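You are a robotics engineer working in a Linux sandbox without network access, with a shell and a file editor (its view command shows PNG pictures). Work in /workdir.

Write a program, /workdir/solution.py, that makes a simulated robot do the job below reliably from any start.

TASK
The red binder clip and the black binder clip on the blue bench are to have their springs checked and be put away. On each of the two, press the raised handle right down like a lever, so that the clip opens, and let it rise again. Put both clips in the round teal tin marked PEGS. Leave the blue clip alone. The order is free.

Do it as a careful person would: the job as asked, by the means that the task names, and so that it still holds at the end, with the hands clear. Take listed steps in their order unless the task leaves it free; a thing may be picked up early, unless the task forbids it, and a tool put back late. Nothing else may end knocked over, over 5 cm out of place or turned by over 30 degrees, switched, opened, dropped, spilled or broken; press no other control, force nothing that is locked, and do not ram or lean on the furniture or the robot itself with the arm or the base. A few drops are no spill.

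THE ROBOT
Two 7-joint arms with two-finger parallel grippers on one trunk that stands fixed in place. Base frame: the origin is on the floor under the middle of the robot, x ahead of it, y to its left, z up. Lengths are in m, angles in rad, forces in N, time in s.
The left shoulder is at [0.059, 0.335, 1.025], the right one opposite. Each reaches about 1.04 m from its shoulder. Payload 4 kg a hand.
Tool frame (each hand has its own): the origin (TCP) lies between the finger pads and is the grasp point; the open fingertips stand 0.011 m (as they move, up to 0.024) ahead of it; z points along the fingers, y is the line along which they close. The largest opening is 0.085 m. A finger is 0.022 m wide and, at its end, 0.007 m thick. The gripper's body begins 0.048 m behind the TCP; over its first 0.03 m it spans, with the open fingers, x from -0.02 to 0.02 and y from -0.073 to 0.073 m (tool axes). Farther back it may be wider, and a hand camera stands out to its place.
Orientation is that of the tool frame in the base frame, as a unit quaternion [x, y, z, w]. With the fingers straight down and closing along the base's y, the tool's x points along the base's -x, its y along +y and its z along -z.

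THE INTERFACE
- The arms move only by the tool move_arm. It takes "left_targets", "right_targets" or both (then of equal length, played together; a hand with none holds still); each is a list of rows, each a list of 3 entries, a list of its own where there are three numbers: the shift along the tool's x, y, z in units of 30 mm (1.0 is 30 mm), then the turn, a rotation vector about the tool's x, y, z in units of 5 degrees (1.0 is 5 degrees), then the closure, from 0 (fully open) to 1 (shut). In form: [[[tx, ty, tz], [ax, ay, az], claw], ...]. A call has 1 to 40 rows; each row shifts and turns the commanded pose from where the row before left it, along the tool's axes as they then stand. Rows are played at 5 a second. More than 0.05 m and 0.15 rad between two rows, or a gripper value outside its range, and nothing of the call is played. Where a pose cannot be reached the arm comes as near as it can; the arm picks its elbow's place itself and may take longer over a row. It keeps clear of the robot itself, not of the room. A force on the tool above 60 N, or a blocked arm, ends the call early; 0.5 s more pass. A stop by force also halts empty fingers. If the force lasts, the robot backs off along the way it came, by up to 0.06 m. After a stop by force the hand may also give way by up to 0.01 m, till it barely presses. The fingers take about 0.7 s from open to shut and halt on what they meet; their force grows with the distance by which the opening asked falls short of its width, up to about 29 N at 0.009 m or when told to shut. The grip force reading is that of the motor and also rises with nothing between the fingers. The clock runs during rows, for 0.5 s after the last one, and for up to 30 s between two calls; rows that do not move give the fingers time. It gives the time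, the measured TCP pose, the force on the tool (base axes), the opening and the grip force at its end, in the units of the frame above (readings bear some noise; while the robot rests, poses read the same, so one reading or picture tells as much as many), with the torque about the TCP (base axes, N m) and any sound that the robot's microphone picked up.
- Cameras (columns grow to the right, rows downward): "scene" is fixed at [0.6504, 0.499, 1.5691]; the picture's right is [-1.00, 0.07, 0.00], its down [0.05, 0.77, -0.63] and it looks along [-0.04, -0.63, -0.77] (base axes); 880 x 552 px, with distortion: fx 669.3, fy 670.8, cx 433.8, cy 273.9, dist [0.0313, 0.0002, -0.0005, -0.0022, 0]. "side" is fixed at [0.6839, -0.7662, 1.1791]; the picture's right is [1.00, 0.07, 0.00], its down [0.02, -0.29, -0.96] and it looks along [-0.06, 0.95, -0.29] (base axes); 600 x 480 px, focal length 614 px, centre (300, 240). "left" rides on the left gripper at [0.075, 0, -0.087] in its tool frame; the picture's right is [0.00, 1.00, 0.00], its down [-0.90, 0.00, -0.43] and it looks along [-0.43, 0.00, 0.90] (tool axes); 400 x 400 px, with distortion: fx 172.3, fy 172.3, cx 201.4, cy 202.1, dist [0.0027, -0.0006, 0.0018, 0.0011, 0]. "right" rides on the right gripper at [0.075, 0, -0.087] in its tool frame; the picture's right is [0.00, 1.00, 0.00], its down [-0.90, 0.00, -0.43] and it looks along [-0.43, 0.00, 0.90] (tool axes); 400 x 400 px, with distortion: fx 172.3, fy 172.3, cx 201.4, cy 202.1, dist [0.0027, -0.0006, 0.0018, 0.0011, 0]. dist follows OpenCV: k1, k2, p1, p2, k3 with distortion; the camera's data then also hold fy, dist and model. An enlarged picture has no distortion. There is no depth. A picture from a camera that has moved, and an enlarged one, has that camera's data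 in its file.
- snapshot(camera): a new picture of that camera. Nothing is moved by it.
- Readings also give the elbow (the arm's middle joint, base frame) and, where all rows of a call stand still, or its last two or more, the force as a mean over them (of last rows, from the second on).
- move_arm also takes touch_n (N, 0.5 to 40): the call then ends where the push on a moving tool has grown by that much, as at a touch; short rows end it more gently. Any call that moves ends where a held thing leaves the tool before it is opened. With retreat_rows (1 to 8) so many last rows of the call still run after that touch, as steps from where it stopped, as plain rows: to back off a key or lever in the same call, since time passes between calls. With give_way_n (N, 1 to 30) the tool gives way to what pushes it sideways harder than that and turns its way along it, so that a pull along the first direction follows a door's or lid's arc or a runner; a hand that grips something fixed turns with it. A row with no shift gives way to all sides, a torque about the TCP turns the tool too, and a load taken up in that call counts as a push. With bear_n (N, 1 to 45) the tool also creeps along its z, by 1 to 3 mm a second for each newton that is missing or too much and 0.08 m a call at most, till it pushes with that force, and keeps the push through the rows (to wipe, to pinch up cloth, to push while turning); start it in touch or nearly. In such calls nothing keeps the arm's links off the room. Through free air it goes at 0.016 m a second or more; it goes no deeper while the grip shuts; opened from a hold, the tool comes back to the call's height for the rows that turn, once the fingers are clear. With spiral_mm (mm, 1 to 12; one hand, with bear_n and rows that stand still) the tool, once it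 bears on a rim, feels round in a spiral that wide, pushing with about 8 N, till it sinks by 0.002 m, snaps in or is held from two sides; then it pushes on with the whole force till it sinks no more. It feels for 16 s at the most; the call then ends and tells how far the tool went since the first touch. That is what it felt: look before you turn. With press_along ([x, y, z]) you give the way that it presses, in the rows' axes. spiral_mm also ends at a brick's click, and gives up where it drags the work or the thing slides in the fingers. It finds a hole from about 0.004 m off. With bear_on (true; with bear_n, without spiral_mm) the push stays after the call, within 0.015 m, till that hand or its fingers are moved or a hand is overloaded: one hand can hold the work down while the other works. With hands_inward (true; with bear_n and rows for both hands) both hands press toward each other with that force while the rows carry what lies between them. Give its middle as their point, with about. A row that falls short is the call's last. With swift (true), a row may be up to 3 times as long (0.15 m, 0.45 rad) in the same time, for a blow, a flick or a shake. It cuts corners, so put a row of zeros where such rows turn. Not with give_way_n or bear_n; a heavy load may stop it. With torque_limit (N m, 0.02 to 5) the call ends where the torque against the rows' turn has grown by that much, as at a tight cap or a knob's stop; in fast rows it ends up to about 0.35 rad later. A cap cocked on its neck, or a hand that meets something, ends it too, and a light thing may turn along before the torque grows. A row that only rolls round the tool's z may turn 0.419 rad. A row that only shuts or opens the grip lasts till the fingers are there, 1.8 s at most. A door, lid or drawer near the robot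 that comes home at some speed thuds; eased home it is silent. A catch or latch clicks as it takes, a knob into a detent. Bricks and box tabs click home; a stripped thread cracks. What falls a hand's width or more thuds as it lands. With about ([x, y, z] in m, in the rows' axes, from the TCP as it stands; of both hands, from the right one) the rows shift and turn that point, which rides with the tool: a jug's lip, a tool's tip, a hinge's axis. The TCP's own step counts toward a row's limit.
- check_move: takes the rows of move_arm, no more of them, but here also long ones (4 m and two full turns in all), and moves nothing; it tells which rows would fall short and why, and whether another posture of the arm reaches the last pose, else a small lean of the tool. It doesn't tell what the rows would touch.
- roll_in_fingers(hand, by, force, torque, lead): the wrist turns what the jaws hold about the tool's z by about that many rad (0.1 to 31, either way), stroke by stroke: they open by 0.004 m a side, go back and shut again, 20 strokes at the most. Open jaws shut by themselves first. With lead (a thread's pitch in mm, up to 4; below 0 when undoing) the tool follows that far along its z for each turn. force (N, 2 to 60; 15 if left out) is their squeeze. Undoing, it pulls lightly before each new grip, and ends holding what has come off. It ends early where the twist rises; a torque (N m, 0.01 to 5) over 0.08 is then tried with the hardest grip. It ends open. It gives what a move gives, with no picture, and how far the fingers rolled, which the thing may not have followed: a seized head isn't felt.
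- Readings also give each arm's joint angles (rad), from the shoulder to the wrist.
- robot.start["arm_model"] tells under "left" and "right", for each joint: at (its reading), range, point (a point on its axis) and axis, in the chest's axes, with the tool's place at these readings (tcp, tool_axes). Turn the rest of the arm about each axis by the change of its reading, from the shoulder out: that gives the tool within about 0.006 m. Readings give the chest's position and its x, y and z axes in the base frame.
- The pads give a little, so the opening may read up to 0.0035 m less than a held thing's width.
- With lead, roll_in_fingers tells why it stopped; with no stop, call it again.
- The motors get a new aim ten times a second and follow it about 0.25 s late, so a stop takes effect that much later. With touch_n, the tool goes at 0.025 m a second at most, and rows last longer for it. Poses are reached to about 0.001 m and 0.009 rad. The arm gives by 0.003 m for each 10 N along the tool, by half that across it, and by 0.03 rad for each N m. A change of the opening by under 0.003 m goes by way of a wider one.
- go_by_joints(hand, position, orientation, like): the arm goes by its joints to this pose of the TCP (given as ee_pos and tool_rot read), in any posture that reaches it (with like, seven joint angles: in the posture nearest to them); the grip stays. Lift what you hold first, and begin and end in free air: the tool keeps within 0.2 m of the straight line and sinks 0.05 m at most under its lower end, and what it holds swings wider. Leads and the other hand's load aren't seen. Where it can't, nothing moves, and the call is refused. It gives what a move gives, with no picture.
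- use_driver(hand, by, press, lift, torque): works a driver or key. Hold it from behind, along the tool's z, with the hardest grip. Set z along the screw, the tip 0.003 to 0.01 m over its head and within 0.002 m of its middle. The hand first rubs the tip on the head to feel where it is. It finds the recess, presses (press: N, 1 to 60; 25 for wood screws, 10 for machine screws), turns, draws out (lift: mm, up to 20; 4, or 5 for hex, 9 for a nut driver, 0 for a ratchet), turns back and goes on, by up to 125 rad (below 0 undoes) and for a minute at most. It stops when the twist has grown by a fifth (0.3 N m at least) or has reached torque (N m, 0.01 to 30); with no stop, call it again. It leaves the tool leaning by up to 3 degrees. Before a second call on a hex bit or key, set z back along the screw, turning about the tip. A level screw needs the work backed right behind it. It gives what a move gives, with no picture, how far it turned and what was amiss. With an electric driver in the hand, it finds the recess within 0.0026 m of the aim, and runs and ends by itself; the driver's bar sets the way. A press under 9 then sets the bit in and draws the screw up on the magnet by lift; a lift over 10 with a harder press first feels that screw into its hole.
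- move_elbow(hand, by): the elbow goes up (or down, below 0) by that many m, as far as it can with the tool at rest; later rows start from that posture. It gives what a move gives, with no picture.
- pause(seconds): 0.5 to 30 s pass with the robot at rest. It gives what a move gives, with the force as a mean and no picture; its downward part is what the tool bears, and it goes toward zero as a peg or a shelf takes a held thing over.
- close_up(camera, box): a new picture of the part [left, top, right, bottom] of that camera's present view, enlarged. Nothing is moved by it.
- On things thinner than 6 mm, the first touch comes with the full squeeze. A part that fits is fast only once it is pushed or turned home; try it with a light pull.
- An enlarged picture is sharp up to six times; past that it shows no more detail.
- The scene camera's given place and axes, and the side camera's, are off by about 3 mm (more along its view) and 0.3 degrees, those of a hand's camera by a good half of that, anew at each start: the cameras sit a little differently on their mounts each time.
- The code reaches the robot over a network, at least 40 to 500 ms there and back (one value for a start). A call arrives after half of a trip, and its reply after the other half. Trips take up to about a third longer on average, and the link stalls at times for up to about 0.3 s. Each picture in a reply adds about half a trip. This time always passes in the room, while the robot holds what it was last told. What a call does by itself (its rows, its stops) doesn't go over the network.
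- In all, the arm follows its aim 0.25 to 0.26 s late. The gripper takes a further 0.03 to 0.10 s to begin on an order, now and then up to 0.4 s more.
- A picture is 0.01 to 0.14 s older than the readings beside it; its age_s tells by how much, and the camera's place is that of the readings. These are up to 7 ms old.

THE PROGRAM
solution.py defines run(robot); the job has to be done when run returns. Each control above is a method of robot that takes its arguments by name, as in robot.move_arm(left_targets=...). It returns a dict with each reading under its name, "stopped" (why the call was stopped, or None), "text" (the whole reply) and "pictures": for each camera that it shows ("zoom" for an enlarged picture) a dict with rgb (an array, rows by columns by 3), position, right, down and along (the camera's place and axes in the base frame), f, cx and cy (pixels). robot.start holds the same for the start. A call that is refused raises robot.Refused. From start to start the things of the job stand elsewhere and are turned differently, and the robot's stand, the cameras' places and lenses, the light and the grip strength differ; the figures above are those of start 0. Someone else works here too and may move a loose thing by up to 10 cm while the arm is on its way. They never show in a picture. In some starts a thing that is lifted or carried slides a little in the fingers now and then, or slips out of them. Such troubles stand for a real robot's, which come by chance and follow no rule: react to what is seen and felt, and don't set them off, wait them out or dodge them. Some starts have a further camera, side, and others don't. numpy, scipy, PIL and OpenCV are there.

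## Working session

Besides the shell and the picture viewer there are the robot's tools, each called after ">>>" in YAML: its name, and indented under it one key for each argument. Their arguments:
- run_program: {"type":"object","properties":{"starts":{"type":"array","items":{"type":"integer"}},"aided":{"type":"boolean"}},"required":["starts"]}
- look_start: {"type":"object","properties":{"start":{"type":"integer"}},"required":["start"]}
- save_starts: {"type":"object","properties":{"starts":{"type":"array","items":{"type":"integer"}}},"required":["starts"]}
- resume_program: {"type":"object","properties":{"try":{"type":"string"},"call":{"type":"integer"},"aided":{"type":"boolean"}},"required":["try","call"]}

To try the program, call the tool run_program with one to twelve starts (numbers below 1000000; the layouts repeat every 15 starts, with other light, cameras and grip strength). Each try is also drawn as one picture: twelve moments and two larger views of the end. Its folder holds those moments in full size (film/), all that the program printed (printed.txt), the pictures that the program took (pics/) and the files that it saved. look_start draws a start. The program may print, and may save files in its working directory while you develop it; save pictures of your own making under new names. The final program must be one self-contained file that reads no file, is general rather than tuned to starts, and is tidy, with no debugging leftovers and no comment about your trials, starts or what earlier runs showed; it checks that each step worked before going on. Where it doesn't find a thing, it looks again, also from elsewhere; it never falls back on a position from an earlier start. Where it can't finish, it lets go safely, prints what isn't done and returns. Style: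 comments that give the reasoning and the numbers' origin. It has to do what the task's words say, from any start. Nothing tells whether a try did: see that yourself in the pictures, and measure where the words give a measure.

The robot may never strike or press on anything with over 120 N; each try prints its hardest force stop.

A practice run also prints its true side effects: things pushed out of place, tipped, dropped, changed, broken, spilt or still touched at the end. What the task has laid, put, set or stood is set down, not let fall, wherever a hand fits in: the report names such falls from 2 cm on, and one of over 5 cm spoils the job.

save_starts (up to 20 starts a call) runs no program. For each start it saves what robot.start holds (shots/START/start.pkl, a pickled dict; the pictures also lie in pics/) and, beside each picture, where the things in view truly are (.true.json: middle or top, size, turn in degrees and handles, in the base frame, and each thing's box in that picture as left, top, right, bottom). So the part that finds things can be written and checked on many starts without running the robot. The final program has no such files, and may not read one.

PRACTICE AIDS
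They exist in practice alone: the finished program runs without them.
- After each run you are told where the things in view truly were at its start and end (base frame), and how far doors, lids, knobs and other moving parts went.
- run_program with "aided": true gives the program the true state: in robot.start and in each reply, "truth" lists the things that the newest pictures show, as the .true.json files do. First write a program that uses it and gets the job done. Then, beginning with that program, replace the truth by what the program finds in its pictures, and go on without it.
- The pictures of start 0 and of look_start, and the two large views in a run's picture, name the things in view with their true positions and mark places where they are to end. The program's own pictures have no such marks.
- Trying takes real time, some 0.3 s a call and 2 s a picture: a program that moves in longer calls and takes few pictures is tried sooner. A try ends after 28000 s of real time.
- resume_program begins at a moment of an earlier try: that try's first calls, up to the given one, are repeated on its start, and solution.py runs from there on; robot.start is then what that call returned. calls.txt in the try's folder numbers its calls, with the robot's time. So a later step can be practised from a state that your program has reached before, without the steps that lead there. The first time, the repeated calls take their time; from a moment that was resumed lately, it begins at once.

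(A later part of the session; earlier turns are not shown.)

```bash
cd /workdir && cat src/e_room.py src/f_plan.py
```

```text
# ------------------------------------------------------- what is in the way

def disc(cells):
    return cv2.getStructuringElement(cv2.MORPH_ELLIPSE, (cells | 1,) * 2)


def opened(mask, cells):
    """The mask without its parts narrower than so many cells."""
    return cv2.morphologyEx(mask.astype(np.uint8), cv2.MORPH_OPEN, disc(cells), borderType=cv2.BORDER_REPLICATE) > 0


def bare_bench(view, level, tin, grid):
    """The cells of the bench that the view sees with nothing before them."""
    rgb, shown = view.sample(grid.at(level))
    red, green, blue = np.moveaxis(blur(rgb, 0.7), -1, 0)
    cloth = cloth_like(rgb) & shown
    if cloth.sum() < 500:
        return np.zeros(grid.shape, bool)
    # Dark green things come near the cloth's colour, but are greener or darker than its shaded part.
    hue = green / (blue + 1)
    cloth &= (blue > 120) | ((hue < np.percentile(hue[cloth], 30) + 0.07) & (blue > 0.6 * np.percentile(blue[cloth], 20)))
    bare = cloth | ((green > 50) & (green > 1.05 * red) & (green > 1.5 * blue) & shown)
    # Gaps no larger than a flower (30 mm) count as bench; the clips are added by their fits.
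    labels, _ = ndimage.label(opened(~bare, 5))
    small = [max(rows.stop - rows.start, cols.stop - cols.start) * grid.step < 0.036
             for rows, cols in ndimage.find_objects(labels)]
    bare = np.array([True] + small)[labels]
    # The tin's wall has the cloth's colour.
    eye = view.place[:3, 3]
    for height in np.linspace(0, TIN_HEIGHT, 4):
        scale = (eye[2] - level) / (eye[2] - level - height)
        bare &= np.linalg.norm(grid.xy - eye[:2] - (tin - eye[:2]) * scale, axis=-1) > TIN_RADIUS * scale
    return np.pad(opened(bare, 5)[1:-1, 1:-1], 1)


def height_map(views, level, tin, rough):
    """How high things stand over each cell of the work area. Where a view sees the bench,
    nothing is on that ray; a column is solid up to its lowest point that two views find free."""
    grid = Grid(WORK_LOW, WORK_HIGH, 0.004)
    wider = Grid(np.subtract(WORK_LOW, 0.15), np.add(WORK_HIGH, 0.15), 0.002)
    steps = np.arange(0, TALLEST, 0.005)
    free = np.zeros((len(steps),) + grid.shape, int)
    for view in views:
        bare, eye = bare_bench(view, level, tin, wider), view.place[:3, 3]
        for k, height in enumerate(steps[steps < eye[2] - level - 0.05]):
            free[k] += bare[wider.index(eye[:2] + (grid.xy - eye[:2]) / (1 - height / (eye[2] - level)))]
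    heights = np.where((free >= 2).any(0), steps[(free >= 2).argmax(0)], TALLEST)
    rough = rough[FINE.index(grid.xy)]
    # Glare hides the cloth too, but has no relief.
    heights[(ndimage.maximum_filter(rough, 9) < 2 * FLAT) & (heights < 0.06) & (free[0] > 0)] = 0
    # No cloth shows past wide things, so they seem tall. Where no view has cloth over 0.1 m and
    # there is little relief, it is a mat or a sheet; before the first cloth it is the floor.
    low = (cv2.dilate(opened(free[0] == 0, 25).astype(np.uint8), disc(7)) > 0) & ~opened(rough > 3 * FLAT, 7)
    low[:np.argmax((heights == 0).mean(1) > 0.3) + 3] = True
    heights[low] = np.minimum(heights[low], 0.02)
    heights[np.linalg.norm(grid.xy - tin, axis=-1) < TIN_RADIUS + 0.012] = 0
    return grid, cv2.morphologyEx(heights, cv2.MORPH_OPEN, disc(3))


def fingertip(opening):
    """How far the fingertips stand ahead of the TCP: 24 mm shut, 23 half open, 11 open."""
    return 0.024 - 0.013 * (opening / WIDEST) ** 3.5


@functools.lru_cache
def hand_balls(opening):
    """The gripper, its camera and the wrist as balls (x, y, z, radius in the tool frame),
    measured in mm from side views of the hand."""
    w, tip = 500 * opening, 1000 * fingertip(opening)

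    def block(xs, ys, zs, radius):
        return [(x, y, z, radius) for x in xs for y in ys for z in zs]

    def link(xs, start, end, radius):
        return [(x, y, z, radius) for x in xs for y, z in np.linspace(start, end, 6)]

    elbow = (54 + 0.3 * w, -66 - 0.4 * min(w, 25))
    finger = (block((-7.5, 0, 7.5), [w + 3.5], np.linspace(-14, tip - 3.5, 6), 3.5)
              + block((-4.5, 4.5), [w + 10.5], np.linspace(-14, tip - 8.5, 5), 3.5)
              + link((-14, 14), (w + 7, -24), (13, -70), 6)
              + link((-7, 7), (w + 25, -25), elbow, 7)
              + block((-7, 7), [w + 15], [-19], 7) + block((-6, 6), [48], [-82], 9))
    rest = (block((-10, 10), (-32, -11, 11, 32), (-60, -76, -92), 11)
            + [(26 * np.cos(a), 26 * np.sin(a), -112, 13) for a in np.arange(10) * np.pi / 5]
            + block([0], [0], range(-135, -230, -20), 39) + block([0], [0], range(-240, -330, -25), 48)
            + block([-41], (-9, 9), (-91, -109), 13)
            + [(83, 0, -99, 21), (58, 0, -118, 14)] + block((48, 68), (-32, -11, 11, 32), [-150], 15))
    return np.vstack([finger, np.multiply(finger, [1, -1, 1, 1]), rest]) / 1000


def clip_balls(T):
    """The corners of a clip at T, as balls."""
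    return np.column_stack([apply(T, np.vstack([BODY, WIRE, WIRE * [1, -1, 1]])), np.zeros(20)])


def lowest(poses, balls):
    return (poses[..., 2, :3] @ balls[:, :3].T - balls[:, 3]).min(-1) + poses[..., 2, 3]


class Room:
    """What stands on the bench: the tin and the clips by their shapes, the rest by its height."""

    def __init__(self, views, level, tin):
        self.level, self.tin, self.clips = level, tin, {}
        self.rough = relief(views, level)
        self.grid, self.heights = height_map(views, level, tin, self.rough)
        self.forget_clips()

    def forget_clips(self):
        """Takes the traces of the known clips out of the maps, since those are going to move."""
        for clip in self.clips.values():
            self.heights[(np.linalg.norm(self.grid.xy - clip.xy, axis=-1) < 0.028) & (self.heights < 0.06)] = 0
            self.rough[np.linalg.norm(FINE.xy - clip.xy, axis=-1) < 0.035] = 0
        self.flat_around = ndimage.distance_transform_edt(self.rough < 2 * FLAT) * FINE.step
        solid = np.arange(0.002, TALLEST + 0.08, self.grid.step) < self.heights[..., None]
        self.distance = ((ndimage.distance_transform_edt(~solid) - 0.5) * self.grid.step).astype(np.float32)

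    def gaps(self, points, but=None):
        """Distance from points to the nearest thing, the bench and the clip `but` aside."""
        up = points[..., 2] - self.level
        layer = np.clip((up / self.grid.step).astype(int), 0, self.distance.shape[2] - 1)
        gap = self.distance[self.grid.index(points) + (layer,)]
        # Nothing is known of what stands to the sides of the work area.
        gap = np.minimum(gap, np.minimum(points[..., 1] - WORK_LOW[1], WORK_HIGH[1] - points[..., 1]))
        from_wall = np.linalg.norm(points[..., :2] - self.tin, axis=-1) - TIN_RADIUS + 0.001
        gap = np.minimum(gap, np.hypot(from_wall, np.maximum(up - TIN_HEIGHT, 0)) - 0.001)
        for colour, clip in self.clips.items():
            if colour != but:
                for middle in apply(clip_pose(*clip, self.level), BULK):
                    gap = np.minimum(gap, np.linalg.norm(points - middle, axis=-1) - BULK_RADIUS)
        return gap

    def clearance(self, poses, balls, but=None):
        """The least gap of the balls, for each tool pose."""
        points = balls[:, :3] @ np.swapaxes(poses[..., :3, :3], -1, -2) + poses[..., None, :3, 3]
        return (self.gaps(points, but) - balls[:, 3]).min(-1)

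    def in_sight(self, eye, spot, but=None):
        line = spot + (eye - spot) * np.linspace(0.1, 1, 60)[:, None]
        return self.gaps(line, but).min() > 0.012


# ------------------------------------------------------------------ planning

HOVER = 0.07              # from this far back the clip lies on the hand camera's axis
STRADDLE, LET_GO = 0.038, 0.034       # openings, for a clip 25 to 26 mm wide
LEAST_GAP = 0.003

Option = collections.namedtuple("Option", "cost side pose")


def strain(side, poses, stretch=STRETCH):
    """A small cost for poses that the arm reaches, and infinity for the others."""
    wrist = backed(poses, WRIST)[..., :3, 3]
    twist, lean = twist_and_lean(poses)
    outward = bearing(side, wrist)
    # The last joint turns 175 degrees each way from outward; the wrist bends 117 degrees inward.
    twisted = np.abs(wrap(twist - outward))
    fits = ((np.linalg.norm(wrist - SHOULDER[side], axis=-1) < stretch) & (twisted < 145 * DEG)
            & (np.sum(lean * heading(outward), -1) > -18 * DEG))
    return np.where(fits, 0.2 * twisted, np.inf)


def crowding(gap, wanted=0.02):
    return np.where(gap >= LEAST_GAP, 4 * np.square(np.maximum(1 - gap / wanted, 0)), np.inf)


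def ranked(room, poses, costs, balls, but, stretch=STRETCH):
    """The poses that an arm reaches with a free way in along the fingers, best first.
    `costs` has the poses' own costs for each arm that may be used."""
    options = []
    for side in costs:
        total = costs[side] + strain(side, poses, stretch)
        keep = np.flatnonzero(np.isfinite(total))
        if len(keep):
            way = np.array([backed(poses[keep], by) for by in (0, HOVER / 3, 2 * HOVER / 3, HOVER)])
            total = total[keep] + crowding(room.clearance(way, balls, but).min(0))
            options += [Option(cost, side, T) for cost, T in zip(total, poses[keep]) if np.isfinite(cost)]
    return sorted(options, key=lambda option: option.cost)


@functools.lru_cache
def grips(rest):
    """Tool poses that hold a clip which rests at the origin and points along x, and their costs."""
    T = clip_pose(rest, (0, 0), 0, 0)
    if rest == "standing":
        # By the handles' ends, its widest place. Fingertips 8 mm up can later roll it near the bench.
        spot, height, rolls = apply(T, np.array([-0.016, 0, 0])), 0.008, (0, -6, 6, -12, 12, -18, 18, -24, 24)
    else:
        # By the body's two ends, as low as the fingertips safely go.
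        spot, height, rolls = apply(T, CORE), 0.002, (0,)
    poses, costs = [], []
    for flip, pitch, roll in itertools.product((0, np.pi), range(-40, 41, 10), rolls):
        R = turn([roll * DEG, 0, 0]) @ tool_rotation(flip, [pitch * DEG, 0])
        G = backed(pose(R, spot), fingertip(0.025) - 0.004)
        # Rolled, the upper finger has to stay low enough to meet its handle, and the lower one off the bench.
        above = min(lowest(G, hand_balls(0.025)) - height + 0.022 * abs(np.sin(roll * DEG)),
                    lowest(G, hand_balls(STRADDLE)) - 0.0015)
        poses.append(backed(G, above / R[2, 2]))
        costs.append((pitch / 30) ** 2 + (roll / 9) ** 2)
    return np.array(poses), np.array(costs)


def placed(clip, level):
    """From a clip that rests at the origin and points along x to this one."""
    return pose(turn(clip.yaw * UP), np.append(clip.xy, level))


def grip_options(room, colour, clip, further=None, stretch=STRETCH):
    """`further` has, for each arm and grip, the cost of what is to be done with it."""
    poses, costs = grips(clip.rest)
    costs = {side: costs + (further[side] if further else 0) for side in SHOULDER}
    return ranked(room, placed(clip, room.level) @ poses, costs, hand_balls(STRADDLE), colour, stretch)


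def in_hand(grip, clip, level):
    """The clip's pose in the tool frame; the pads square it up as they shut."""
    held = np.linalg.inv(grip) @ clip_pose(*clip, level)
    across = held[:3, 1 if clip.rest == "standing" else 2]
    held[:3, :3] = turn(np.cross(across, [0, np.sign(across[1]), 0])) @ held[:3, :3]
    return held


@functools.lru_cache
def presses():
    """Shut fingertips on the raised handle's end, for a clip that lies at the origin. Their
    end face slopes down to the tail, so that it stays on the lever's end all the way."""
    # The pads' rounded ends meet the wire 1.9 mm sooner than their nominal length says.
    end = apply(clip_pose("lying", (0, 0), 0, 0), np.array([-0.017, -0.0118, 0])) + 0.0019 * UP
    ways = list(itertools.product((-np.pi / 2, np.pi / 2), (4, 9, 14)))
    return (np.array([backed(pose(tool_rotation(twist, [tilt * DEG, 0]), end), fingertip(0)) for twist, tilt in ways]),
            np.array([(tilt - 4) / 3 for _, tilt in ways]))


def press_options(room, colour, clip, stretch=STRETCH):
    poses, costs = presses()
    return ranked(room, placed(clip, room.level) @ poses, dict.fromkeys(SHOULDER, costs), hand_balls(0.0), colour, stretch)


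def release(held, rest):
    """Tool pose that lets a held clip come to lie at the origin, pointing along x."""
    if rest == "lying":
        return clip_pose("lying", (0, 0), 0, 0.0005) @ np.linalg.inv(held)
    # A standing clip tips over at 26 degrees. Rolled by 40, mouth down, with the lower finger
    # just off the bench, it settles on its face about 11 mm to that side.
    T = pose(turn([0, 12 * DEG, 0]) @ turn([-40 * DEG, 0, 0]), [-CORE[0], -0.003, 0]) @ np.linalg.inv(held)
    return shifted(T, (0.0025 - lowest(T, np.vstack([hand_balls(LET_GO), clip_balls(held)]))) * UP)


def way_out(T, yaw, rest):
    """After a release: a standing clip's handle rests on the lower finger till that is drawn off the tail."""
    if rest == "lying":
        return [backed(T, HOVER)]
    off = shifted(T, np.append(-0.03 * heading(yaw), 0.004))
    return [off, shifted(off, 0.05 * UP)]


def plan_laying(room, colour, clip, choices, to_tin):
    """One of the choices (grip option, clip's pose in that hand) and a free spot to lay the clip,
    where it can be pressed and then picked up for the tin: (grip option, clip as it will lie)."""
    releases = [release(held, clip.rest) for _, held in choices]
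    spots = Grid(WORK_LOW, WORK_HIGH, 0.015).at(room.level + 0.002).reshape(-1, 3)
    gaps = np.minimum(room.gaps(spots, colour), np.linalg.norm(spots[:, :2] - room.tin, axis=1) - TIN_RADIUS)
    gaps = np.minimum(gaps, room.flat_around[FINE.index(spots)] + 0.005)
    stretch = np.min([np.linalg.norm((spots - shoulder)[:, :2], axis=1) for shoulder in SHOULDER.values()], 0)
    costs = 8 * np.linalg.norm(spots[:, :2] - clip.xy, axis=1) + 40 * np.maximum(0.08 - gaps, 0)
    costs += 20 * np.maximum(stretch - 0.7, 0)
    good = np.flatnonzero((gaps > 0.04) & (stretch < 0.79))
    best = (np.inf, None)
    for k in good[np.argsort(costs[good])]:
        for yaw in np.arange(12) * 30 * DEG:
            if costs[k] + choices[0][0].cost + 1.5 > best[0]:
                return best[1]
            lying, cost = Clip("lying", spots[k, :2], yaw), costs[k]
            # It lands some mm off, so these two keep 0.012 m of reach in hand.
            options = press_options(room, colour, lying, STRETCH - 0.012)
            options = options[:1] and options[:1] + grip_options(room, colour, lying, to_tin, STRETCH - 0.012)[:1]
            if len(options) < 2:
                continue
            cost += options[0].cost + options[1].cost
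            for (grip, held), T in zip(choices, releases):
                T = placed(lying, room.level) @ T
                way = np.array([shifted(T, 0.03 * UP), T] + way_out(T, yaw, clip.rest))
                total = cost + grip.cost + strain(grip.side, way).max()
                if total < best[0]:
                    balls = np.vstack([hand_balls(LET_GO), clip_balls(held)])
                    total += crowding(room.clearance(way, balls, colour).min(), 0.03)
                    best = min(best, (total, (grip, lying)), key=lambda choice: choice[0])
    return best[1]


def tin_poses(room, side):
    """How deep the empty hand gets into the tin, for each lean and each spot of its fingertips.
    A far tin needs a leaning hand, which the rim keeps from the floor."""
    outward, balls = bearing(side, room.tin), hand_balls(LET_GO)
    offsets = Grid((-0.04, -0.04), (0.041, 0.041), 0.008).at(0).reshape(-1, 3) @ turn(outward * UP).T
    tips = np.append(room.tin, room.level) + offsets[np.linalg.norm(offsets, axis=1) < 0.041]
    poses = np.vstack([backed(pose(tool_rotation(outward + twist * DEG, tilt * DEG * heading(outward)), tips),
                              fingertip(LET_GO)) for twist in (0, -60, 60) for tilt in range(0, 55, 3)])
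    poses = shifted(poses, (room.level + TIN_FLOOR + 0.001 - lowest(poses, balls))[:, None] * UP)
    poses, found = poses[np.isfinite(strain(side, poses, STRETCH + 0.005))], []
    for _ in range(12):
        free = room.clearance(poses, balls) > 0.006
        found.append(poses[free])
        poses = shifted(poses[~free], 0.003 * UP)
    return np.vstack(found)


def tin_costs(room, side, poses, held, taken):
    """The poses raised till the held clip and the fingertips clear the tin's floor and the other
    clip (`taken`: its balls, from the tin's middle), and their costs: it is to fall as little as can be."""
    middle, fingers = np.append(room.tin, room.level + TIN_FLOOR), hand_balls(LET_GO)
    balls = np.vstack([clip_balls(held), fingers[fingers[:, 2] > 0.01]])
    points = balls[:, :3] @ poses[:, :3, :3].swapaxes(1, 2) + poses[:, None, :3, 3] - middle
    floor = np.zeros(points.shape[:2])
    for ball in taken:
        inside = (BULK_RADIUS + 0.002) ** 2 - np.square(points[..., :2] - ball[:2]).sum(-1)
        floor = np.maximum(floor, (inside > 0) * (ball[2] + np.sqrt(inside.clip(0))))
    poses = shifted(poses, (floor + balls[:, 3] - points[..., 2]).max(-1).clip(0)[:, None] * UP)
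    core = poses[:, :3, :3] @ apply(held, CORE) + poses[:, :3, 3] - middle
    # The first clip goes to the far half, which leaves the near half and the way in for the second.
    aim, pull = (np.zeros(2), 10) if len(taken) else (0.028 * heading(bearing(side, room.tin)), 80)
    costs = 200 * core[:, 2] + pull * np.linalg.norm(core[:, :2] - aim, axis=1) + 2 * (1 + poses[:, 2, 2])
    fits = (np.linalg.norm(points[..., :2], axis=-1).max(-1) < TIN_RADIUS - 0.008) & (core[:, 2] < 0.045)
    return poses, np.where(fits, costs, np.inf)


def tin_options(room, side, poses, held, taken):
    poses, costs = tin_costs(room, side, poses, held, taken)
    best = np.argsort(costs)[:300]
    balls = np.vstack([hand_balls(LET_GO), clip_balls(held)])
    return ranked(room, poses[best], {side: costs[best]}, balls, None, STRETCH + 0.006)


def costs_to_tin(room, poses, taken):
    """For each arm and each grip of a lying clip, what its best release in the tin costs."""
    helds = [in_hand(grip, Clip("lying", np.zeros(2), 0.0), 0) for grip in grips("lying")[0]]
    costs = {side: np.array([tin_costs(room, side, poses[side], held, taken)[1].min(initial=np.inf) for held in helds])
             for side in poses}
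    least = min(cost.min() for cost in costs.values())
    return {side: cost - (least if np.isfinite(least) else 0) for side, cost in costs.items()}


def path(side, A, B, step=0.035, turn_step=0.12):
    """Poses from A (left out) to B. The wrist turns the way round that its last joint allows,
    and what lies beyond the arm's reach on the way is drawn in."""
    ends = []
    for T in (A, B):
        twist, lean = twist_and_lean(T)
        outward = bearing(side, backed(T, WRIST)[:3, 3])
        ends.append(np.concatenate([T[:3, 3], [outward + wrap(twist - outward)], lean]))
    change = ends[1] - ends[0]
    count = max(np.linalg.norm(change[:3]) / step, (abs(change[3]) + np.linalg.norm(change[4:])) / turn_step, 1)
    values = np.linspace(ends[0], ends[1], int(np.ceil(count)) + 1)[1:]
    return np.array([drawn_in(side, pose(tool_rotation(v[3], v[4:]), v[:3]), STRETCH + 0.007) for v in values])


def drawn_in(side, T, stretch):
    arm = backed(T, WRIST)[:3, 3] - SHOULDER[side]
    level = np.hypot(arm[0], arm[1])
    return shifted(T, np.append(arm[:2], 0) * min(np.sqrt(max(stretch ** 2 - arm[2] ** 2, 0)) / level - 1, 0))


def route(room, side, A, B, balls):
    """Corners of the lowest way from A to B that keeps clear of everything, or None."""
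    ends = room.clearance(np.array([A, B]), balls).min()
    floor = min(lowest(np.array([A, B]), balls).min() - 0.004, room.level + 0.02)
    for wanted in (0.025, 0.012, LEAST_GAP):
        for rise, along in itertools.product(np.arange(0, 0.28, 0.03), (0, 1)):
            corners = []
            for T in (A, B):
                more = max(min(A[2, 3], B[2, 3]) + rise - T[2, 3], 0)
                raised = backed(T, more / max(-T[2, 2], 0.5)) if along else shifted(T, more * UP)
                corners.append(drawn_in(side, raised, STRETCH) if more else T)
            corners = [A] + corners + [B]
            way = np.vstack([path(side, a, b, 0.008, 0.06) for a, b in zip(corners, corners[1:])])
            # Near its ends a way can be no freer than they are.
            from_ends = np.min([np.linalg.norm(way[:, :3, 3] - T[:3, 3], axis=1) for T in (A, B)], 0)
            if (lowest(way, balls).min() > floor
                    and np.all(room.clearance(way, balls) > np.minimum(wanted, ends - 0.003 + 0.15 * from_ends))):
                return corners[1:]
    return None


def viewpoints(room, spot):
    """Poses above everything from which a hand camera sees the spot, nearest arm first."""
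    spot, options = np.append(spot, room.level + 0.01), []
    for side, twist, tilt in itertools.product(SHOULDER, (0, -60, 60), (10, 25, 40, 55)):
        outward = bearing(side, spot)
        R = tool_rotation(outward + twist * DEG, tilt * DEG * heading(outward))
        sight = R @ [-np.sin(14 * DEG), 0, np.cos(14 * DEG)]       # clear of the fingertips in the picture
        T = pose(R, spot - R @ CAMERA)
        T = shifted(T, sight * (room.level + TALLEST + 0.04 - lowest(T, hand_balls(WIDEST))) / sight[2])
        cost = strain(side, T, STRETCH - 0.01) + tilt / 40 + 3 * np.linalg.norm(spot - SHOULDER[side])
        if np.isfinite(cost) and abs(T[1, 3]) < 0.33:
            hidden = not room.in_sight(apply(T, CAMERA), spot)
            options.append(Option(cost + 5 * hidden, side, T))
    return sorted(options, key=lambda option: option.cost)
```

```bash
cd /workdir && cat src/g_job.py
```

```text
# ------------------------------------------------------------------- the job

SURE, LIKELY = 0.6, 0.42  # clips fit with 0.55 to 0.8, other things with up to 0.53
TIN_SCORE = 0.45          # the tin fits with 0.55 or more, other things with under 0.36
PATCH = 0.01 ** 2         # a fifth of a clip's face
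# Camera stations 0.24 m over the bench, for the right hand and mirrored for the left:
# x, y, twist and outward lean. Their varied turns let the cameras' mounts be fitted.
STATIONS = ((0.72, -0.18, -50, 10), (0.79, -0.10, 0, 25), (0.79, -0.28, 0, 18), (0.68, -0.30, 0, 5),
            (0.68, -0.07, 0, 8), (0.57, -0.08, 0, 3), (0.58, -0.30, 60, 0), (0.60, -0.10, 120, 5))

Load = collections.namedtuple("Load", "colour hand grip clip")


class Retry(Exception):
    """A step did not work out; the job goes on from a fresh look."""


class Hand:
    def __init__(self, robot, side):
        self.robot, self.side, self.reading = robot, side, robot.start
        self.opening, self.mirror = WIDEST, 1 if side == "right" else -1
        self.picture = robot.start["pictures"][side]
        self.camera = np.linalg.inv(self.pose) @ View(side, self.picture, np.zeros(6)).given
        self.rest = pose(tool_rotation(0, (0, 0)), [0.5, -0.3 * self.mirror, 1.03])

    def __getitem__(self, name):
        return self.reading[f"{self.side}_{name}"]

    @property
    def pose(self):
        return pose(Rotation.from_quat(self["tool_rot"]).as_matrix(), self["ee_pos"])

    @property
    def holds(self):
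        """Whether something about as wide as a clip keeps the fingers apart."""
        return max(self.opening + 0.002, 0.01) < self["gripper_width"] < 0.03

    def play(self, poses, **options):
        """One row for each pose; False where something stopped the hand."""
        rows = []
        for A, B in zip([self.pose] + list(poses), poses):
            step = np.linalg.inv(A) @ B
            rows.append([(step[:3, 3] / 0.03).tolist(), (turn_vector(step[:3, :3]) / (5 * DEG)).tolist(),
                         1 - self.opening / WIDEST])
        self.reading = self.robot.move_arm(**{f"{self.side}_targets": rows}, **options)
        return not self.reading["stopped"]

    def go(self, corners, step=0.035, **options):
        ends = [self.pose] + list(corners)
        poses = [T for A, B in zip(ends, ends[1:]) if max(apart(A, B)) > 1e-4 for T in path(self.side, A, B, step)]
        return all(self.play(poses[k:k + 40], **options) for k in range(0, len(poses), 40))

    def settle(self, T):
        """Long moves end up to 5 mm off; a short one takes that out."""
        distance, angle = apart(self.pose, T)
        if distance > 0.0012 or angle > 0.015:
            self.go([T])

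    def lower(self, T, way=None):
        """In to T, the last part slowly and ready to stop at a touch. Returns how far short it ended."""
        way = T[:3, 2] if way is None else way
        near = shifted(T, -0.028 * way)
        if self.go([near], 0.005, touch_n=3):
            self.settle(near)
            self.go([T], 0.003, touch_n=3)
        return (T[:3, 3] - self.pose[:3, 3]) @ way

    def bear(self, force):
        """Pushes straight down with that force for 2 s. Returns the height that it comes to."""
        self.play([self.pose] * 10, bear_n=force, bear_on=True, press_along=(-UP @ self.pose[:3, :3]).tolist())
        return self.pose[2, 3]

    def fingers(self, opening):
        if opening != self.opening:
            self.opening = opening
            self.play([self.pose] * 3)

    def unfold(self):
        """Out of the folded start by the joints, elbow up; by rows the shoulder may swing round."""
        R = tool_rotation(120 * DEG * self.mirror, (0, 0))
        try:
            self.reading = self.robot.go_by_joints(
                hand=self.side, position=[0.56, -0.17 * self.mirror, 1.05],
                orientation=Rotation.from_matrix(R).as_quat().tolist(), like=[0.3, 0.55, 0, 1.2, 0, 1.35, 1.8])
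        except self.robot.Refused:
            print(f"The {self.side} arm unfolds by rows instead.")
        self.go([self.rest])


class Job:
    def __init__(self, robot):
        self.robot = robot
        self.hands = {side: Hand(robot, side) for side in SHOULDER}
        self.mounts = {camera: np.zeros(6) for camera in ("left", "right", "scene")}
        self.room, self.views, self.surveys = None, [], 0
        self.checked, self.stowed = set(), set()
        self.load = None          # the clip in a hand, and where it was taken from
        self.let_go = {}          # colour: the clip's balls as it was left, from the tin's middle
        self.reach_in = None      # tin_poses of both arms, while the tin stays where it is

    # Looking

    def snapshot(self, camera):
        return View(camera, self.robot.snapshot(camera=camera)["pictures"][camera], self.mounts[camera])

    def close_up(self, hand, xy, half=0.055):
        """An enlarged view of a spot from where the hand is, or None if it is out of the picture."""
        view, spot = View(hand.side, hand.picture, self.mounts[hand.side]), np.append(xy, self.room.level + 0.01)
        view.given = hand.pose @ hand.camera
        # A box of 66 px is the sixfold enlargement, past which there is no more detail.
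        middle, size = view.project(spot)[0], max(half * view.focal[0] / view.rays(spot)[2], 33)
        box = np.rint(np.concatenate([middle - size, middle + size])).astype(int)
        box = np.clip(box, 0, np.tile(view.size, 2))
        if min(box[2:] - box[:2]) < 1.3 * size:
            return None
        picture = self.robot.close_up(camera=hand.side, box=box.tolist())["pictures"]["zoom"]
        return View(hand.side, picture, self.mounts[hand.side])

    def views_from_above(self, xy, half=0.055):
        """Up to three enlarged views of a spot from different places; other ones after each survey."""
        options = viewpoints(self.room, xy)
        for option in options[(self.surveys - 1) % 3::3][:3] or options:
            view = self.close_up(self.travel(option.side, option.pose), xy, half)
            if view:
                yield view

    def inspect(self, xy):
        """The clip near xy, if one view shows it clearly or two agree on it."""
        sights = []
        for view in self.views_from_above(xy):
            sight = fit_clip(view, xy, self.room.level)
            if sight.score < LIKELY and not sights:
                break
            if sight.score > SURE or any(alike(sight.clip, other.clip) for other in sights):
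                return sight
            sights.append(sight)
        return None

    def survey(self):
        """Looks the whole bench over with both hands, and finds the tin and the clips anew."""
        self.park(*self.hands.values())
        views = [self.snapshot("scene")]
        # Each further survey looks from other places, up to 0.03 m nearer and 15 degrees turned.
        other = (0, 1, -1)[self.surveys % 3]
        for hand in self.hands.values():
            hand.fingers(STRADDLE)
            for x, y, twist, tilt in STATIONS:
                place = np.array([x - 0.03 * abs(other), y * hand.mirror, 1.0])
                lean = tilt * DEG * heading(bearing(hand.side, place))
                hand.go([pose(tool_rotation((twist + 15 * other) * DEG * hand.mirror, lean), place)])
                views.append(self.snapshot(hand.side))
            hand.go([hand.rest])
        self.views, self.surveys = views, self.surveys + 1
        level = self.room.level if self.room else calibrate(views, self.mounts, BENCH_GUESS, 0.01)
        tin, score = find_tin(views, level)
        if score < TIN_SCORE:
            raise Retry("The tin is not to be seen.")
        self.room, self.reach_in = Room(views, level, tin), None
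        # The blue clip is looked for too, to tell it from the black one and to keep clear of it.
        sights = []
        spots = [xy for xy in clip_spots(views, level, self.room.rough) if np.linalg.norm(xy - tin) > TIN_RADIUS]
        for xy in spots[:8]:
            if len(sights) + len(self.stowed) < 3:
                sight = self.inspect(xy)
                if sight and all(np.linalg.norm(sight.clip.xy - seen.clip.xy) > 0.01 for seen in sights):
                    sights.append(sight)
        self.room.clips = by_colour(sights)
        self.room.forget_clips()

    def watch_tin(self, hand=None):
        """Whether the tin is seen where it was. One that has been moved is taken where it now is."""
        views = [self.snapshot("scene")] + ([self.snapshot(hand.side)] if hand else [])
        tin, score = find_tin(views, self.room.level, self.room.tin - 0.13, self.room.tin + 0.13)
        moved = np.linalg.norm(tin - self.room.tin) > 0.005
        if moved and score > TIN_SCORE:
            self.room.tin, self.reach_in = tin, None
        return not moved

    def is_in_tin(self, colour):
        return any(patch_in_tin(view, self.room.tin, self.room.level, colour) > PATCH
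                   for view in self.views_from_above(self.room.tin, 0.09))

    # Moving

    def park(self, *hands):
        for hand in hands:
            if apart(hand.pose, hand.rest)[0] > 0.02:
                way = self.room and route(self.room, hand.side, hand.pose, hand.rest, hand_balls(STRADDLE))
                hand.go(way or [shifted(hand.pose, (hand.rest[2, 3] - hand.pose[2, 3]) * UP), hand.rest])

    def travel(self, side, T, held=None):
        """Takes that hand to T, with the other one out of the way."""
        hand = self.hands[side]
        self.park(*(other for other in self.hands.values() if other is not hand))
        balls = hand_balls(STRADDLE) if held is None else np.vstack([hand_balls(LET_GO), clip_balls(held)])
        way = route(self.room, side, hand.pose, T, balls)
        if way is None:
            raise Retry("There is no free way for the hand.")
        arrived = hand.go(way, 0.035 if held is None else 0.02) and apart(hand.pose, T)[0] < 0.015
        if held is not None and not hand.holds:
            raise Retry("The clip slipped out of the fingers.")
        if not arrived:
            raise Retry("The hand was held up on its way.")
        return hand

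    def approach(self, colour, option):
        """Hovers before the pose and looks once more, since the clip may have been moved.
        Returns the hand and the pose fitted to where the clip is."""
        before, level = self.room.clips[colour], self.room.level
        hand = self.travel(option.side, backed(option.pose, HOVER))
        view = self.close_up(hand, before.xy)
        sight = view and fit_clip(view, before.xy, level)
        if not sight or sight.score < (LIKELY if alike(sight.clip, before) else SURE):
            sight, hand = self.inspect(before.xy), None
        if not sight or not (alike(sight.clip, before) or colour_of(sight) == colour):
            del self.room.clips[colour]
            raise Retry(f"The {colour} clip is not where it was.")
        self.room.clips[colour] = sight.clip
        if not alike(sight.clip, before):
            raise Retry(f"The {colour} clip rests a little off its expected place.")
        T = placed(sight.clip, level) @ np.linalg.inv(placed(before, level)) @ option.pose
        return hand or self.travel(option.side, backed(T, HOVER)), T

    # The steps

    def pick(self, colour, option):
        """Grips and lifts the clip. Returns the hand and the clip's pose in it."""
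        hand, T = self.approach(colour, option)
        clip = self.room.clips[colour]
        if hand.lower(T) < 0.004:
            # The handles give from 10 N on, so they get little more; the body is firm.
            hand.fingers(0.018 if clip.rest == "standing" else 0.0)
        if not hand.holds:
            hand.fingers(STRADDLE)
            hand.go([backed(T, HOVER)], 0.015)
            raise Retry(f"The grip on the {colour} clip missed.")
        self.load = Load(colour, hand, hand.pose, self.room.clips.pop(colour))
        hand.go([backed(T, 0.02)], 0.008)
        if not hand.holds:
            raise Retry("The clip slipped out of the fingers.")
        return hand, in_hand(self.load.grip, clip, self.room.level)

    def leave(self, way):
        """Opens just enough to let the clip go, and withdraws."""
        hand, self.load = self.load.hand, None
        hand.fingers(LET_GO)
        hand.go(way, 0.007)
        hand.fingers(STRADDLE)

    def put_back(self):
        """After trouble, a clip still in the hand goes back to where it was taken from, or else straight down."""
        colour, hand, grip, clip = self.load
        try:
            if hand.holds:
                self.travel(hand.side, backed(grip, 0.03), in_hand(grip, clip, self.room.level))
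                hand.lower(grip)
                self.room.clips[colour] = clip
        except Retry:
            if hand.holds:
                hand.lower(shifted(hand.pose, (grip[2, 3] - hand.pose[2, 3]) * UP), -UP)
        self.leave([backed(hand.pose, HOVER)])

    def to_tin(self, colour):
        """The other clip's balls in the tin, after making sure that the ways into the tin are known."""
        if self.reach_in is None:
            self.reach_in = {side: tin_poses(self.room, side) for side in SHOULDER}
        return [ball for other, balls in self.let_go.items() if other != colour for ball in balls]

    def lay(self, colour, to_tin):
        """Takes the clip to a free spot and lays it on its face."""
        clip, choices = self.room.clips[colour], {}
        for grip in grip_options(self.room, colour, clip, stretch=STRETCH + 0.005):
            held = in_hand(grip.pose, clip, self.room.level)
            choices.setdefault((grip.side, *np.round(held[:3, 0], 1)), (grip, held))
        plan = choices and plan_laying(self.room, colour, clip, list(choices.values())[:8], to_tin)
        if not plan:
            del self.room.clips[colour]
            raise Retry(f"There is no way to lay the {colour} clip down.")
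        grip, lying = plan
        hand, held = self.pick(colour, grip)
        T = placed(lying, self.room.level) @ release(held, clip.rest)
        self.travel(hand.side, shifted(T, 0.028 * UP), held)
        if hand.lower(T, -UP) > 0.012:
            raise Retry("Something is on the spot for the clip.")
        self.leave(way_out(hand.pose, lying.yaw, clip.rest))
        self.room.clips[colour] = lying

    def press(self, colour, option):
        """Presses the raised handle down to its stop and lets it rise."""
        hand, T = self.approach(colour, option)
        hand.fingers(0.0)
        hand.lower(shifted(T, 0.005 * UP), -UP)
        # The spring starts to give at 10 N, and at about 23 N the handle's end is 10 mm down, at its stop.
        top = bottom = hand.bear(5)
        at_stop = False
        if abs(top - T[2, 3]) < 0.006:
            for force in (26, 32, 38, 44):
                before, bottom = bottom, hand.bear(force)
                if before - bottom < 0.0006 or top - bottom > 0.015:
                    at_stop = 0.0088 < top - bottom < 0.015
                    break
        risen = top - hand.bear(5) < 0.002
        hand.go([shifted(hand.pose, 0.015 * UP)], 0.003)
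        hand.go([backed(T, HOVER)], 0.015)
        hand.fingers(STRADDLE)
        if not (at_stop and risen):
            raise Retry(f"The {colour} clip's handle did not go right down and up again.")
        self.checked.add(colour)
        # The touch tells the bench's height better than the pictures, and the next grip is a low one.
        if abs(top - T[2, 3]) > 0.0008:
            self.room.level = calibrate(self.views, self.mounts, self.room.level + top - T[2, 3], 0.0001)
            self.reach_in = None

    def stow(self, colour, option):
        """Takes the lying clip to the tin and sets it down inside."""
        hand, held = self.pick(colour, option)
        blocked = []
        for _ in range(4):
            taken = self.to_tin(colour)
            poses = [option.pose for option in tin_options(self.room, hand.side, self.reach_in[hand.side], held, taken)
                     if all(apart(option.pose, T)[0] > 0.012 for T in blocked)]
            if not poses:
                break
            T = poses[0]
            self.travel(hand.side, backed(T, HOVER), held)
            if not self.watch_tin(hand):
                continue
            short = hand.lower(T)
            if not hand.holds:
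                raise Retry("The clip slipped out of the fingers.")
            if short < 0.012:
                balls = apply(hand.pose @ held, BULK)[:, :2] - self.room.tin
                self.let_go[colour] = np.column_stack([balls, (0.005, 0.010)])
                return self.leave([backed(hand.pose, HOVER)])
            blocked.append(T)
            hand.go([backed(T, HOVER)], 0.008)
        raise Retry("This hand finds no way into the tin.")

    def step(self, colour):
        """Does the next thing that this clip needs."""
        if self.room is None:
            return self.survey()
        self.watch_tin()
        if colour not in self.room.clips:
            if colour in self.checked and self.is_in_tin(colour):
                return self.stowed.add(colour)
            return self.survey()
        clip, taken = self.room.clips[colour], self.to_tin(colour)
        to_tin = costs_to_tin(self.room, self.reach_in, taken)
        if clip.rest == "lying":
            if colour in self.checked:
                action, options = self.stow, grip_options(self.room, colour, clip, to_tin)
            else:
                action, options = self.press, press_options(self.room, colour, clip)
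            if options:
                return action(colour, options[0])
        return self.lay(colour, to_tin)

    def do(self):
        for hand in self.hands.values():
            hand.unfold()
        # A clip takes five steps when all goes well. One that gives trouble gets a second turn after the other.
        for colour in ("black", "red") * 2:
            for _ in range(12):
                if colour in self.stowed:
                    break
                try:
                    self.step(colour)
                except (Retry, self.robot.Refused) as trouble:
                    print(trouble)
                    if self.load:
                        self.put_back()
        self.park(*self.hands.values())
        for colour in ("black", "red"):
            print(f"The {colour} clip: spring {'checked' if colour in self.checked else 'NOT checked'}, "
                  f"{'in the tin' if colour in self.stowed else 'NOT seen in the tin'}.")


def run(robot):
    Job(robot).do()
```

```bash
cd /workdir && cat hooks.py lg.sh st.py dev.py mont.py; ls runs | tail -30; ls runs/014_start37 runs/014_start37/pics | head -60
```

```text
# ---- development hooks
import time as _time, pickle as _pickle, traceback as _tb
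def _log(*a):
    with open('log.txt','a') as f: f.write(' '.join(map(str,a))+'\n')
def _short(x):
    if isinstance(x,Hand): return x.side
    if isinstance(x,Clip): return '%s(%.4f,%.4f,%.0f)'%(x.rest,*x.xy,x.yaw/DEG)
    if isinstance(x,Option): return 'opt(%.1f %s %s)'%(x.cost,x.side,_short(x.pose))
    if isinstance(x,np.ndarray) and x.shape==(4,4):
        tw,le=twist_and_lean(x); return '[%.4f %.4f %.4f tw%.0f ln%.0f,%.0f]'%(*x[:3,3],tw/DEG,*(le/DEG))
    if isinstance(x,np.ndarray) and x.size<8: return str(np.round(x,4))
    if isinstance(x,(list,tuple)): return '('+' '.join(_short(y) for y in x[:5])+')'
    if isinstance(x,(float,np.floating)): return '%.4f'%x if abs(x)>0.001 or x==0 else '%.5f'%x
    return type(x).__name__ if isinstance(x,(View,Room,dict,np.ndarray)) else str(x)
_print=print
def print(*a): _log('PRINT',*a); _print(*a)
def _wrap(owner,name,enter=False,skip=1):
    f=owner[name] if isinstance(owner,dict) else getattr(owner,name)
    def g(*a,**k):
        if enter: _log('>>',name,_short(list(a[skip:])))
        t=_time.process_time(); r=f(*a,**k)
        if not enter: _log('  ',name,_short(list(a[skip:])),'=',_short(r),'%.1fs'%(_time.process_time()-t))
        return r
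    if isinstance(owner,dict): owner[name]=g
    else: setattr(owner,name,g)
for _n in ('survey','lay','press','stow','put_back'): _wrap(Job,_n,True)
_wrap(Hand,'lower')
for _n in ('fit_clip','find_tin','calibrate','patch_in_tin','plan_laying'): _wrap(globals(),_n,skip=9)
class _Robot:
    def __init__(s,r): s._r=r; s.start=r.start; s.Refused=r.Refused; s.n=0
    def __getattr__(s,name):
        def g(**k):
            r=getattr(s._r,name)(**k); s.n+=1
            if name=='move_arm':
                side='left' if 'left_targets' in k else 'right'; rows=k[side+'_targets']
                T=pose(Rotation.from_quat(r[side+'_tool_rot']).as_matrix(),r[side+'_ee_pos'])
                heard=[l for l in r['text'].split('\n') if 'heard' in l]
                if T[2,3]<0.9 or r['stopped'] or heard:
                    _log('     #%d'%s.n,side[0],len(rows),_short(T),'w%.1f'%(1000*r[side+'_gripper_width']),'F%.0f'%np.linalg.norm(r[side+'_wrist_force']),{a:b for a,b in k.items() if a in('bear_n','touch_n')} or '',(r['stopped'] or '')[:110],*heard)
            if name=='close_up':
                o=''
                for t in r.get('truth') or []:
                    if t['name']=='binder clip': o+=' clip%s y%d t%d'%(t['centre'],t['yaw'],t['tilt'])
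                    if t['name']=='peg tin': o+=' tin%s'%t['centre'][:2]
                _log('     #%d zoom'%s.n,o)
            return r
        return g
_run=run
def run(robot):
    try: _run(_Robot(robot))
    except Exception: _log(_tb.format_exc()); raise
#!/bin/bash
# condensed log
sed -E 's/ (red b|black) ax\[[^]]*\] now-?0\.0//g' runs/$1/log.txt | grep -v -E 'clip_colour|watch_tin \(.*False|find_tin' | cut -c1-${2:-170}
import sys,re,glob
for d in sorted(glob.glob('/workdir/runs/%s_start*'%sys.argv[1])):
    L=open(d+'/log.txt').read()
    fits=re.findall(r'fit_clip \(\) = \((\S+) (\w+)\(\S+ (\S+) (\S+)\)',L)
    sc=[float(f[0]) for f in fits]
    red=[float(f[2]) for f in fits if float(f[2])>0.12]; dark=[(float(f[2]),float(f[3])) for f in fits if float(f[2])<=0.12]
    tin=[float(x) for x in re.findall(r'find_tin \(\) = \(\[.*?\] (\S+)\)',L)]
    short=[round(1000*float(x)) for x in re.findall(r'lower .* = (\S+) ',L)]
    print(d.split('/')[-1],'fit',min(sc),'red>=%.2f'%min(red or [9]),'dark red<=%.2f'%max(x[0] for x in dark),'blue',sorted(round(x[1],2) for x in dark)[-3:],'tin %.2f'%min(tin),'lv',re.findall(r'calibrate \(\) = (\S+)',L),'patch',[round(1e6*float(x)) for x in re.findall(r'patch_in_tin \(\) = (\S+)',L)][:4],'short',[s for s in short if abs(s)>2])
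import glob,pickle,sys,time
import numpy as np
def load(parts):
    ns={}
    for f in sorted(glob.glob('/workdir/src/*.py')):
        if f.split('/')[-1][0] in parts: exec(compile(open(f).read(),f,'exec'),ns)
    return ns
def datasets():
    for f in sorted(glob.glob('/workdir/runs/009_*/data.pkl')):
        yield int(f.split('start')[1].split('/')[0]),pickle.load(open(f,'rb'))
def survey(ns,s,D,ks=(0,1,2,3,6,7,8,9)):
    z,mounts=pickle.load(open('/workdir/cal.pkl','rb'))[s]
    V=ns['View']
    return z,mounts,[V('scene',D['start']['scene'],mounts['scene'])]+[V(side,p,mounts[side]) for k,(side,T,p) in enumerate(D['survey']) if k in ks]
def tin_truth(D): return np.array([t for tt in D['truth'] if tt for t in tt if t['name']=='peg tin'][0]['centre'][:2])
def draw(ns,view,T,half=90,out=None):
    import cv2
    im=np.ascontiguousarray((255*(view.rgb/255)**0.7).astype(np.uint8)[:,:,::-1])
    c=view.project(T[:3,3])[0]; k=2.0
    sc=view.focal[0]/view.rays(T[:3,3])[2]; z=4000/sc
    M=np.column_stack([z*np.eye(2),125-z*c]); im=cv2.warpAffine(im,M,(250,250))
    for (p,n,w),col in zip(ns['clip_marks'](view,T),((0,255,255),(0,0,255),(255,0,255))):
        for q,ww in zip(p,w):
            if ww>0: x,y=np.rint((q-c)*z+125).astype(int); cv2.circle(im,(int(x),int(y)),1,col,-1)
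    return im
def surveys(ns,starts=None):
    import os
    for f in sorted(glob.glob('/workdir/runs/010_*/data.pkl')):
        s=int(f.split('start')[1].split('/')[0])
        if starts and s not in starts: continue
        D=pickle.load(open(f,'rb')); V=ns['View']; cf=f.replace('data','cal')
        z,mounts=pickle.load(open(cf,'rb')) if os.path.exists(cf) else (None,{k:np.zeros(6) for k in ('left','right','scene')})
        views=[V('scene',D['start']['scene'],mounts['scene'])]+[V(side,p,mounts[side]) for side,T,p in D['survey']]
        if z is None:
            t=time.time(); z=ns['calibrate'](views,mounts,0.76,0.01); print(s,'z %.4f t %.1f'%(z,time.time()-t)); pickle.dump((z,mounts),open(cf,'wb'))
        yield s,D,z,mounts,views
def pic(f):
    import json,cv2
    d=json.load(open(f.replace('.png','.json'))); d['rgb']=cv2.imread(f)[:,:,::-1]; return d
def layout_truth(s):
    import json
    out={}; things=[t for f in glob.glob('/workdir/shots/%d/pics/*.true.json'%(s%15)) for t in json.load(open(f))['things']]
    for t in things:
        if 'clip handle' in t['name']:
            bs=[b for b in things if b['name']=='binder clip' and np.hypot(*np.subtract(b['centre'],t['centre'])[:2])<0.02]
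            if bs:
                b=bs[0]; y=np.radians(b['yaw']); R=np.array([[np.cos(y),-np.sin(y)],[np.sin(y),np.cos(y)]])
                out[t['name'].split()[0]]=(np.array(b['centre'][:2])+R@[0.0066,-0.0032],y)
        ref={'lid':(0.79,0.192),'stiffener bottle':(0.79,0.192),'pin tin':(0.73,0.318),'ribbon roll':(0.662,0.228),'black fabric weight':(0.612,0.29),'nozzle cap':(0.765,0.25),'floral fabric piece':(0.711,-0.474)}
        if t['name'] in ref: out['blue']=(np.array(t['centre'][:2])-ref[t['name']]+[0.604-0.0032,-0.051-0.0066],-np.pi/2)
        if t['name']=='peg tin': out['tin']=(np.array(t['centre'][:2]),0)
    return out
def run_survey(ns,d):
    import os
    cf=d+'/cal.pkl'; V=ns['View']
    z,mounts=pickle.load(open(cf,'rb')) if os.path.exists(cf) else (None,{k:np.zeros(6) for k in ('left','right','scene')})
    fs=[f for f in sorted(glob.glob(d+'/pics/*.png')) if '/000_' not in f]
    n=[k for k,f in enumerate(fs) if 'zoom' in f][0]
    views=[V(c,pic(f),mounts[c]) for f in fs[:n] for c in [f.split('_')[-1][:-4]]]
    if z is None:
        z=ns['calibrate'](views,mounts,0.76,0.01); pickle.dump((z,mounts),open(cf,'wb'))
    return z,mounts,views
def all_surveys(ns,pattern='0[1-9][0-9]'):
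    import os
    for s,D,z,mounts,views in surveys(ns): yield '010_start%d'%s,s,z,mounts,views
    for d in sorted(glob.glob('/workdir/runs/%s_start*'%pattern)):
        if os.path.exists(d+'/log.txt') and glob.glob(d+'/pics/*zoom.png') and d.split('/')[-1]>'012':
            yield (d.split('/')[-1],int(d.split('start')[1]))+run_survey(ns,d)
import sys,cv2,numpy as np
def mont(files,out,cols=3,w=560,h=None):
    ims=[]
    for f in files:
        im=cv2.imread(f) if isinstance(f,str) else f
        H=h or w
        s=min(w/im.shape[1],H/im.shape[0]); im=cv2.resize(im,None,fx=s,fy=s,interpolation=cv2.INTER_CUBIC if s>1 else cv2.INTER_AREA)
        c=np.zeros((H,w,3),np.uint8); c[:im.shape[0],:im.shape[1]]=im[:H,:w]
        if isinstance(f,str): cv2.putText(c,'/'.join(f.split('/')[-3::2]),(3,14),0,0.45,(0,255,255),1)
        ims.append(c)
    while len(ims)%cols: ims.append(ims[0]*0)
    cv2.imwrite(out,np.vstack([np.hstack(ims[i:i+cols]) for i in range(0,len(ims),cols)]))
if __name__=='__main__':
    mont(sys.argv[4:],sys.argv[1],int(sys.argv[2]),int(sys.argv[3]))
009_start26
009_start27
009_start28
010_start15
010_start18
010_start22
010_start23
010_start25
010_start26
010_start27
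010_start29
011_start16
012_start16
013_start18
013_start22
013_start27
013_start29
014_start30
014_start32
014_start33
014_start34
014_start35
014_start36
014_start37
014_start38
014_start39
014_start40
014_start41
014_start43
015_start37
runs/014_start37:
calls.txt
film
film.png
log.txt
pics
printed.txt
solution.py

runs/014_start37/pics:
000_left.json
000_left.png
000_right.json
000_right.png
000_scene.json
000_scene.png
000_side.json
000_side.png
007_scene.json
007_scene.png
010_left.json
010_left.png
013_left.json
013_left.png
015_left.json
015_left.png
017_left.json
017_left.png
020_left.json
020_left.png
022_left.json
022_left.png
024_left.json
024_left.png
027_left.json
027_left.png
032_right.json
032_right.png
035_right.json
035_right.png
037_right.json
037_right.png
039_right.json
039_right.png
042_right.json
042_right.png
044_right.json
044_right.png
046_right.json
046_right.png
049_right.json
049_right.png
054_zoom.json
054_zoom.png
058_zoom.json
058_zoom.png
060_zoom.json
060_zoom.png
061_scene.json
061_scene.png
```

```bash
cd /workdir && diff <(cat src/*.py) solution.py | head -80; nproc; free -g
```

```text
1283a1284,1302
> 
> def run(robot):
>     class R:
>         start=dict(robot.start,pictures=robot.snapshot(camera='right')['pictures'])
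>         move_arm=staticmethod(robot.move_arm)
>     h=Hand(R,'right'); h.opening=0.0
>     def show(tag):
>         r=robot.snapshot(camera='side' if 0 else 'scene')
>         t={x['name']:x for x in r['truth']}
>         print(tag,np.round(h.pose[:3,3],4),h['gripper_width'],h['wrist_force'],t.get('peg tin',{}).get('centre'))
>     T=pose(h.pose[:3,:3],[0.7372,0.0883,0.7902])
>     show('start')
>     for b in (0.014,0.007,0.003,0):
>         h.go([backed(T,b)],0.003,touch_n=3); show('down')
>     robot.close_up(camera='scene',box=[380,200,700,480])
>     h.fingers(0.030); show('30')
>     h.fingers(0.034); show('34')
>     for b in (0.01,0.02,0.07):
>         h.go([backed(T,b)],0.007); show('up')
2
               total        used        free      shared  buff/cache   available
Mem:               3           0           3           0           0           3
Swap:              0           0           0
```

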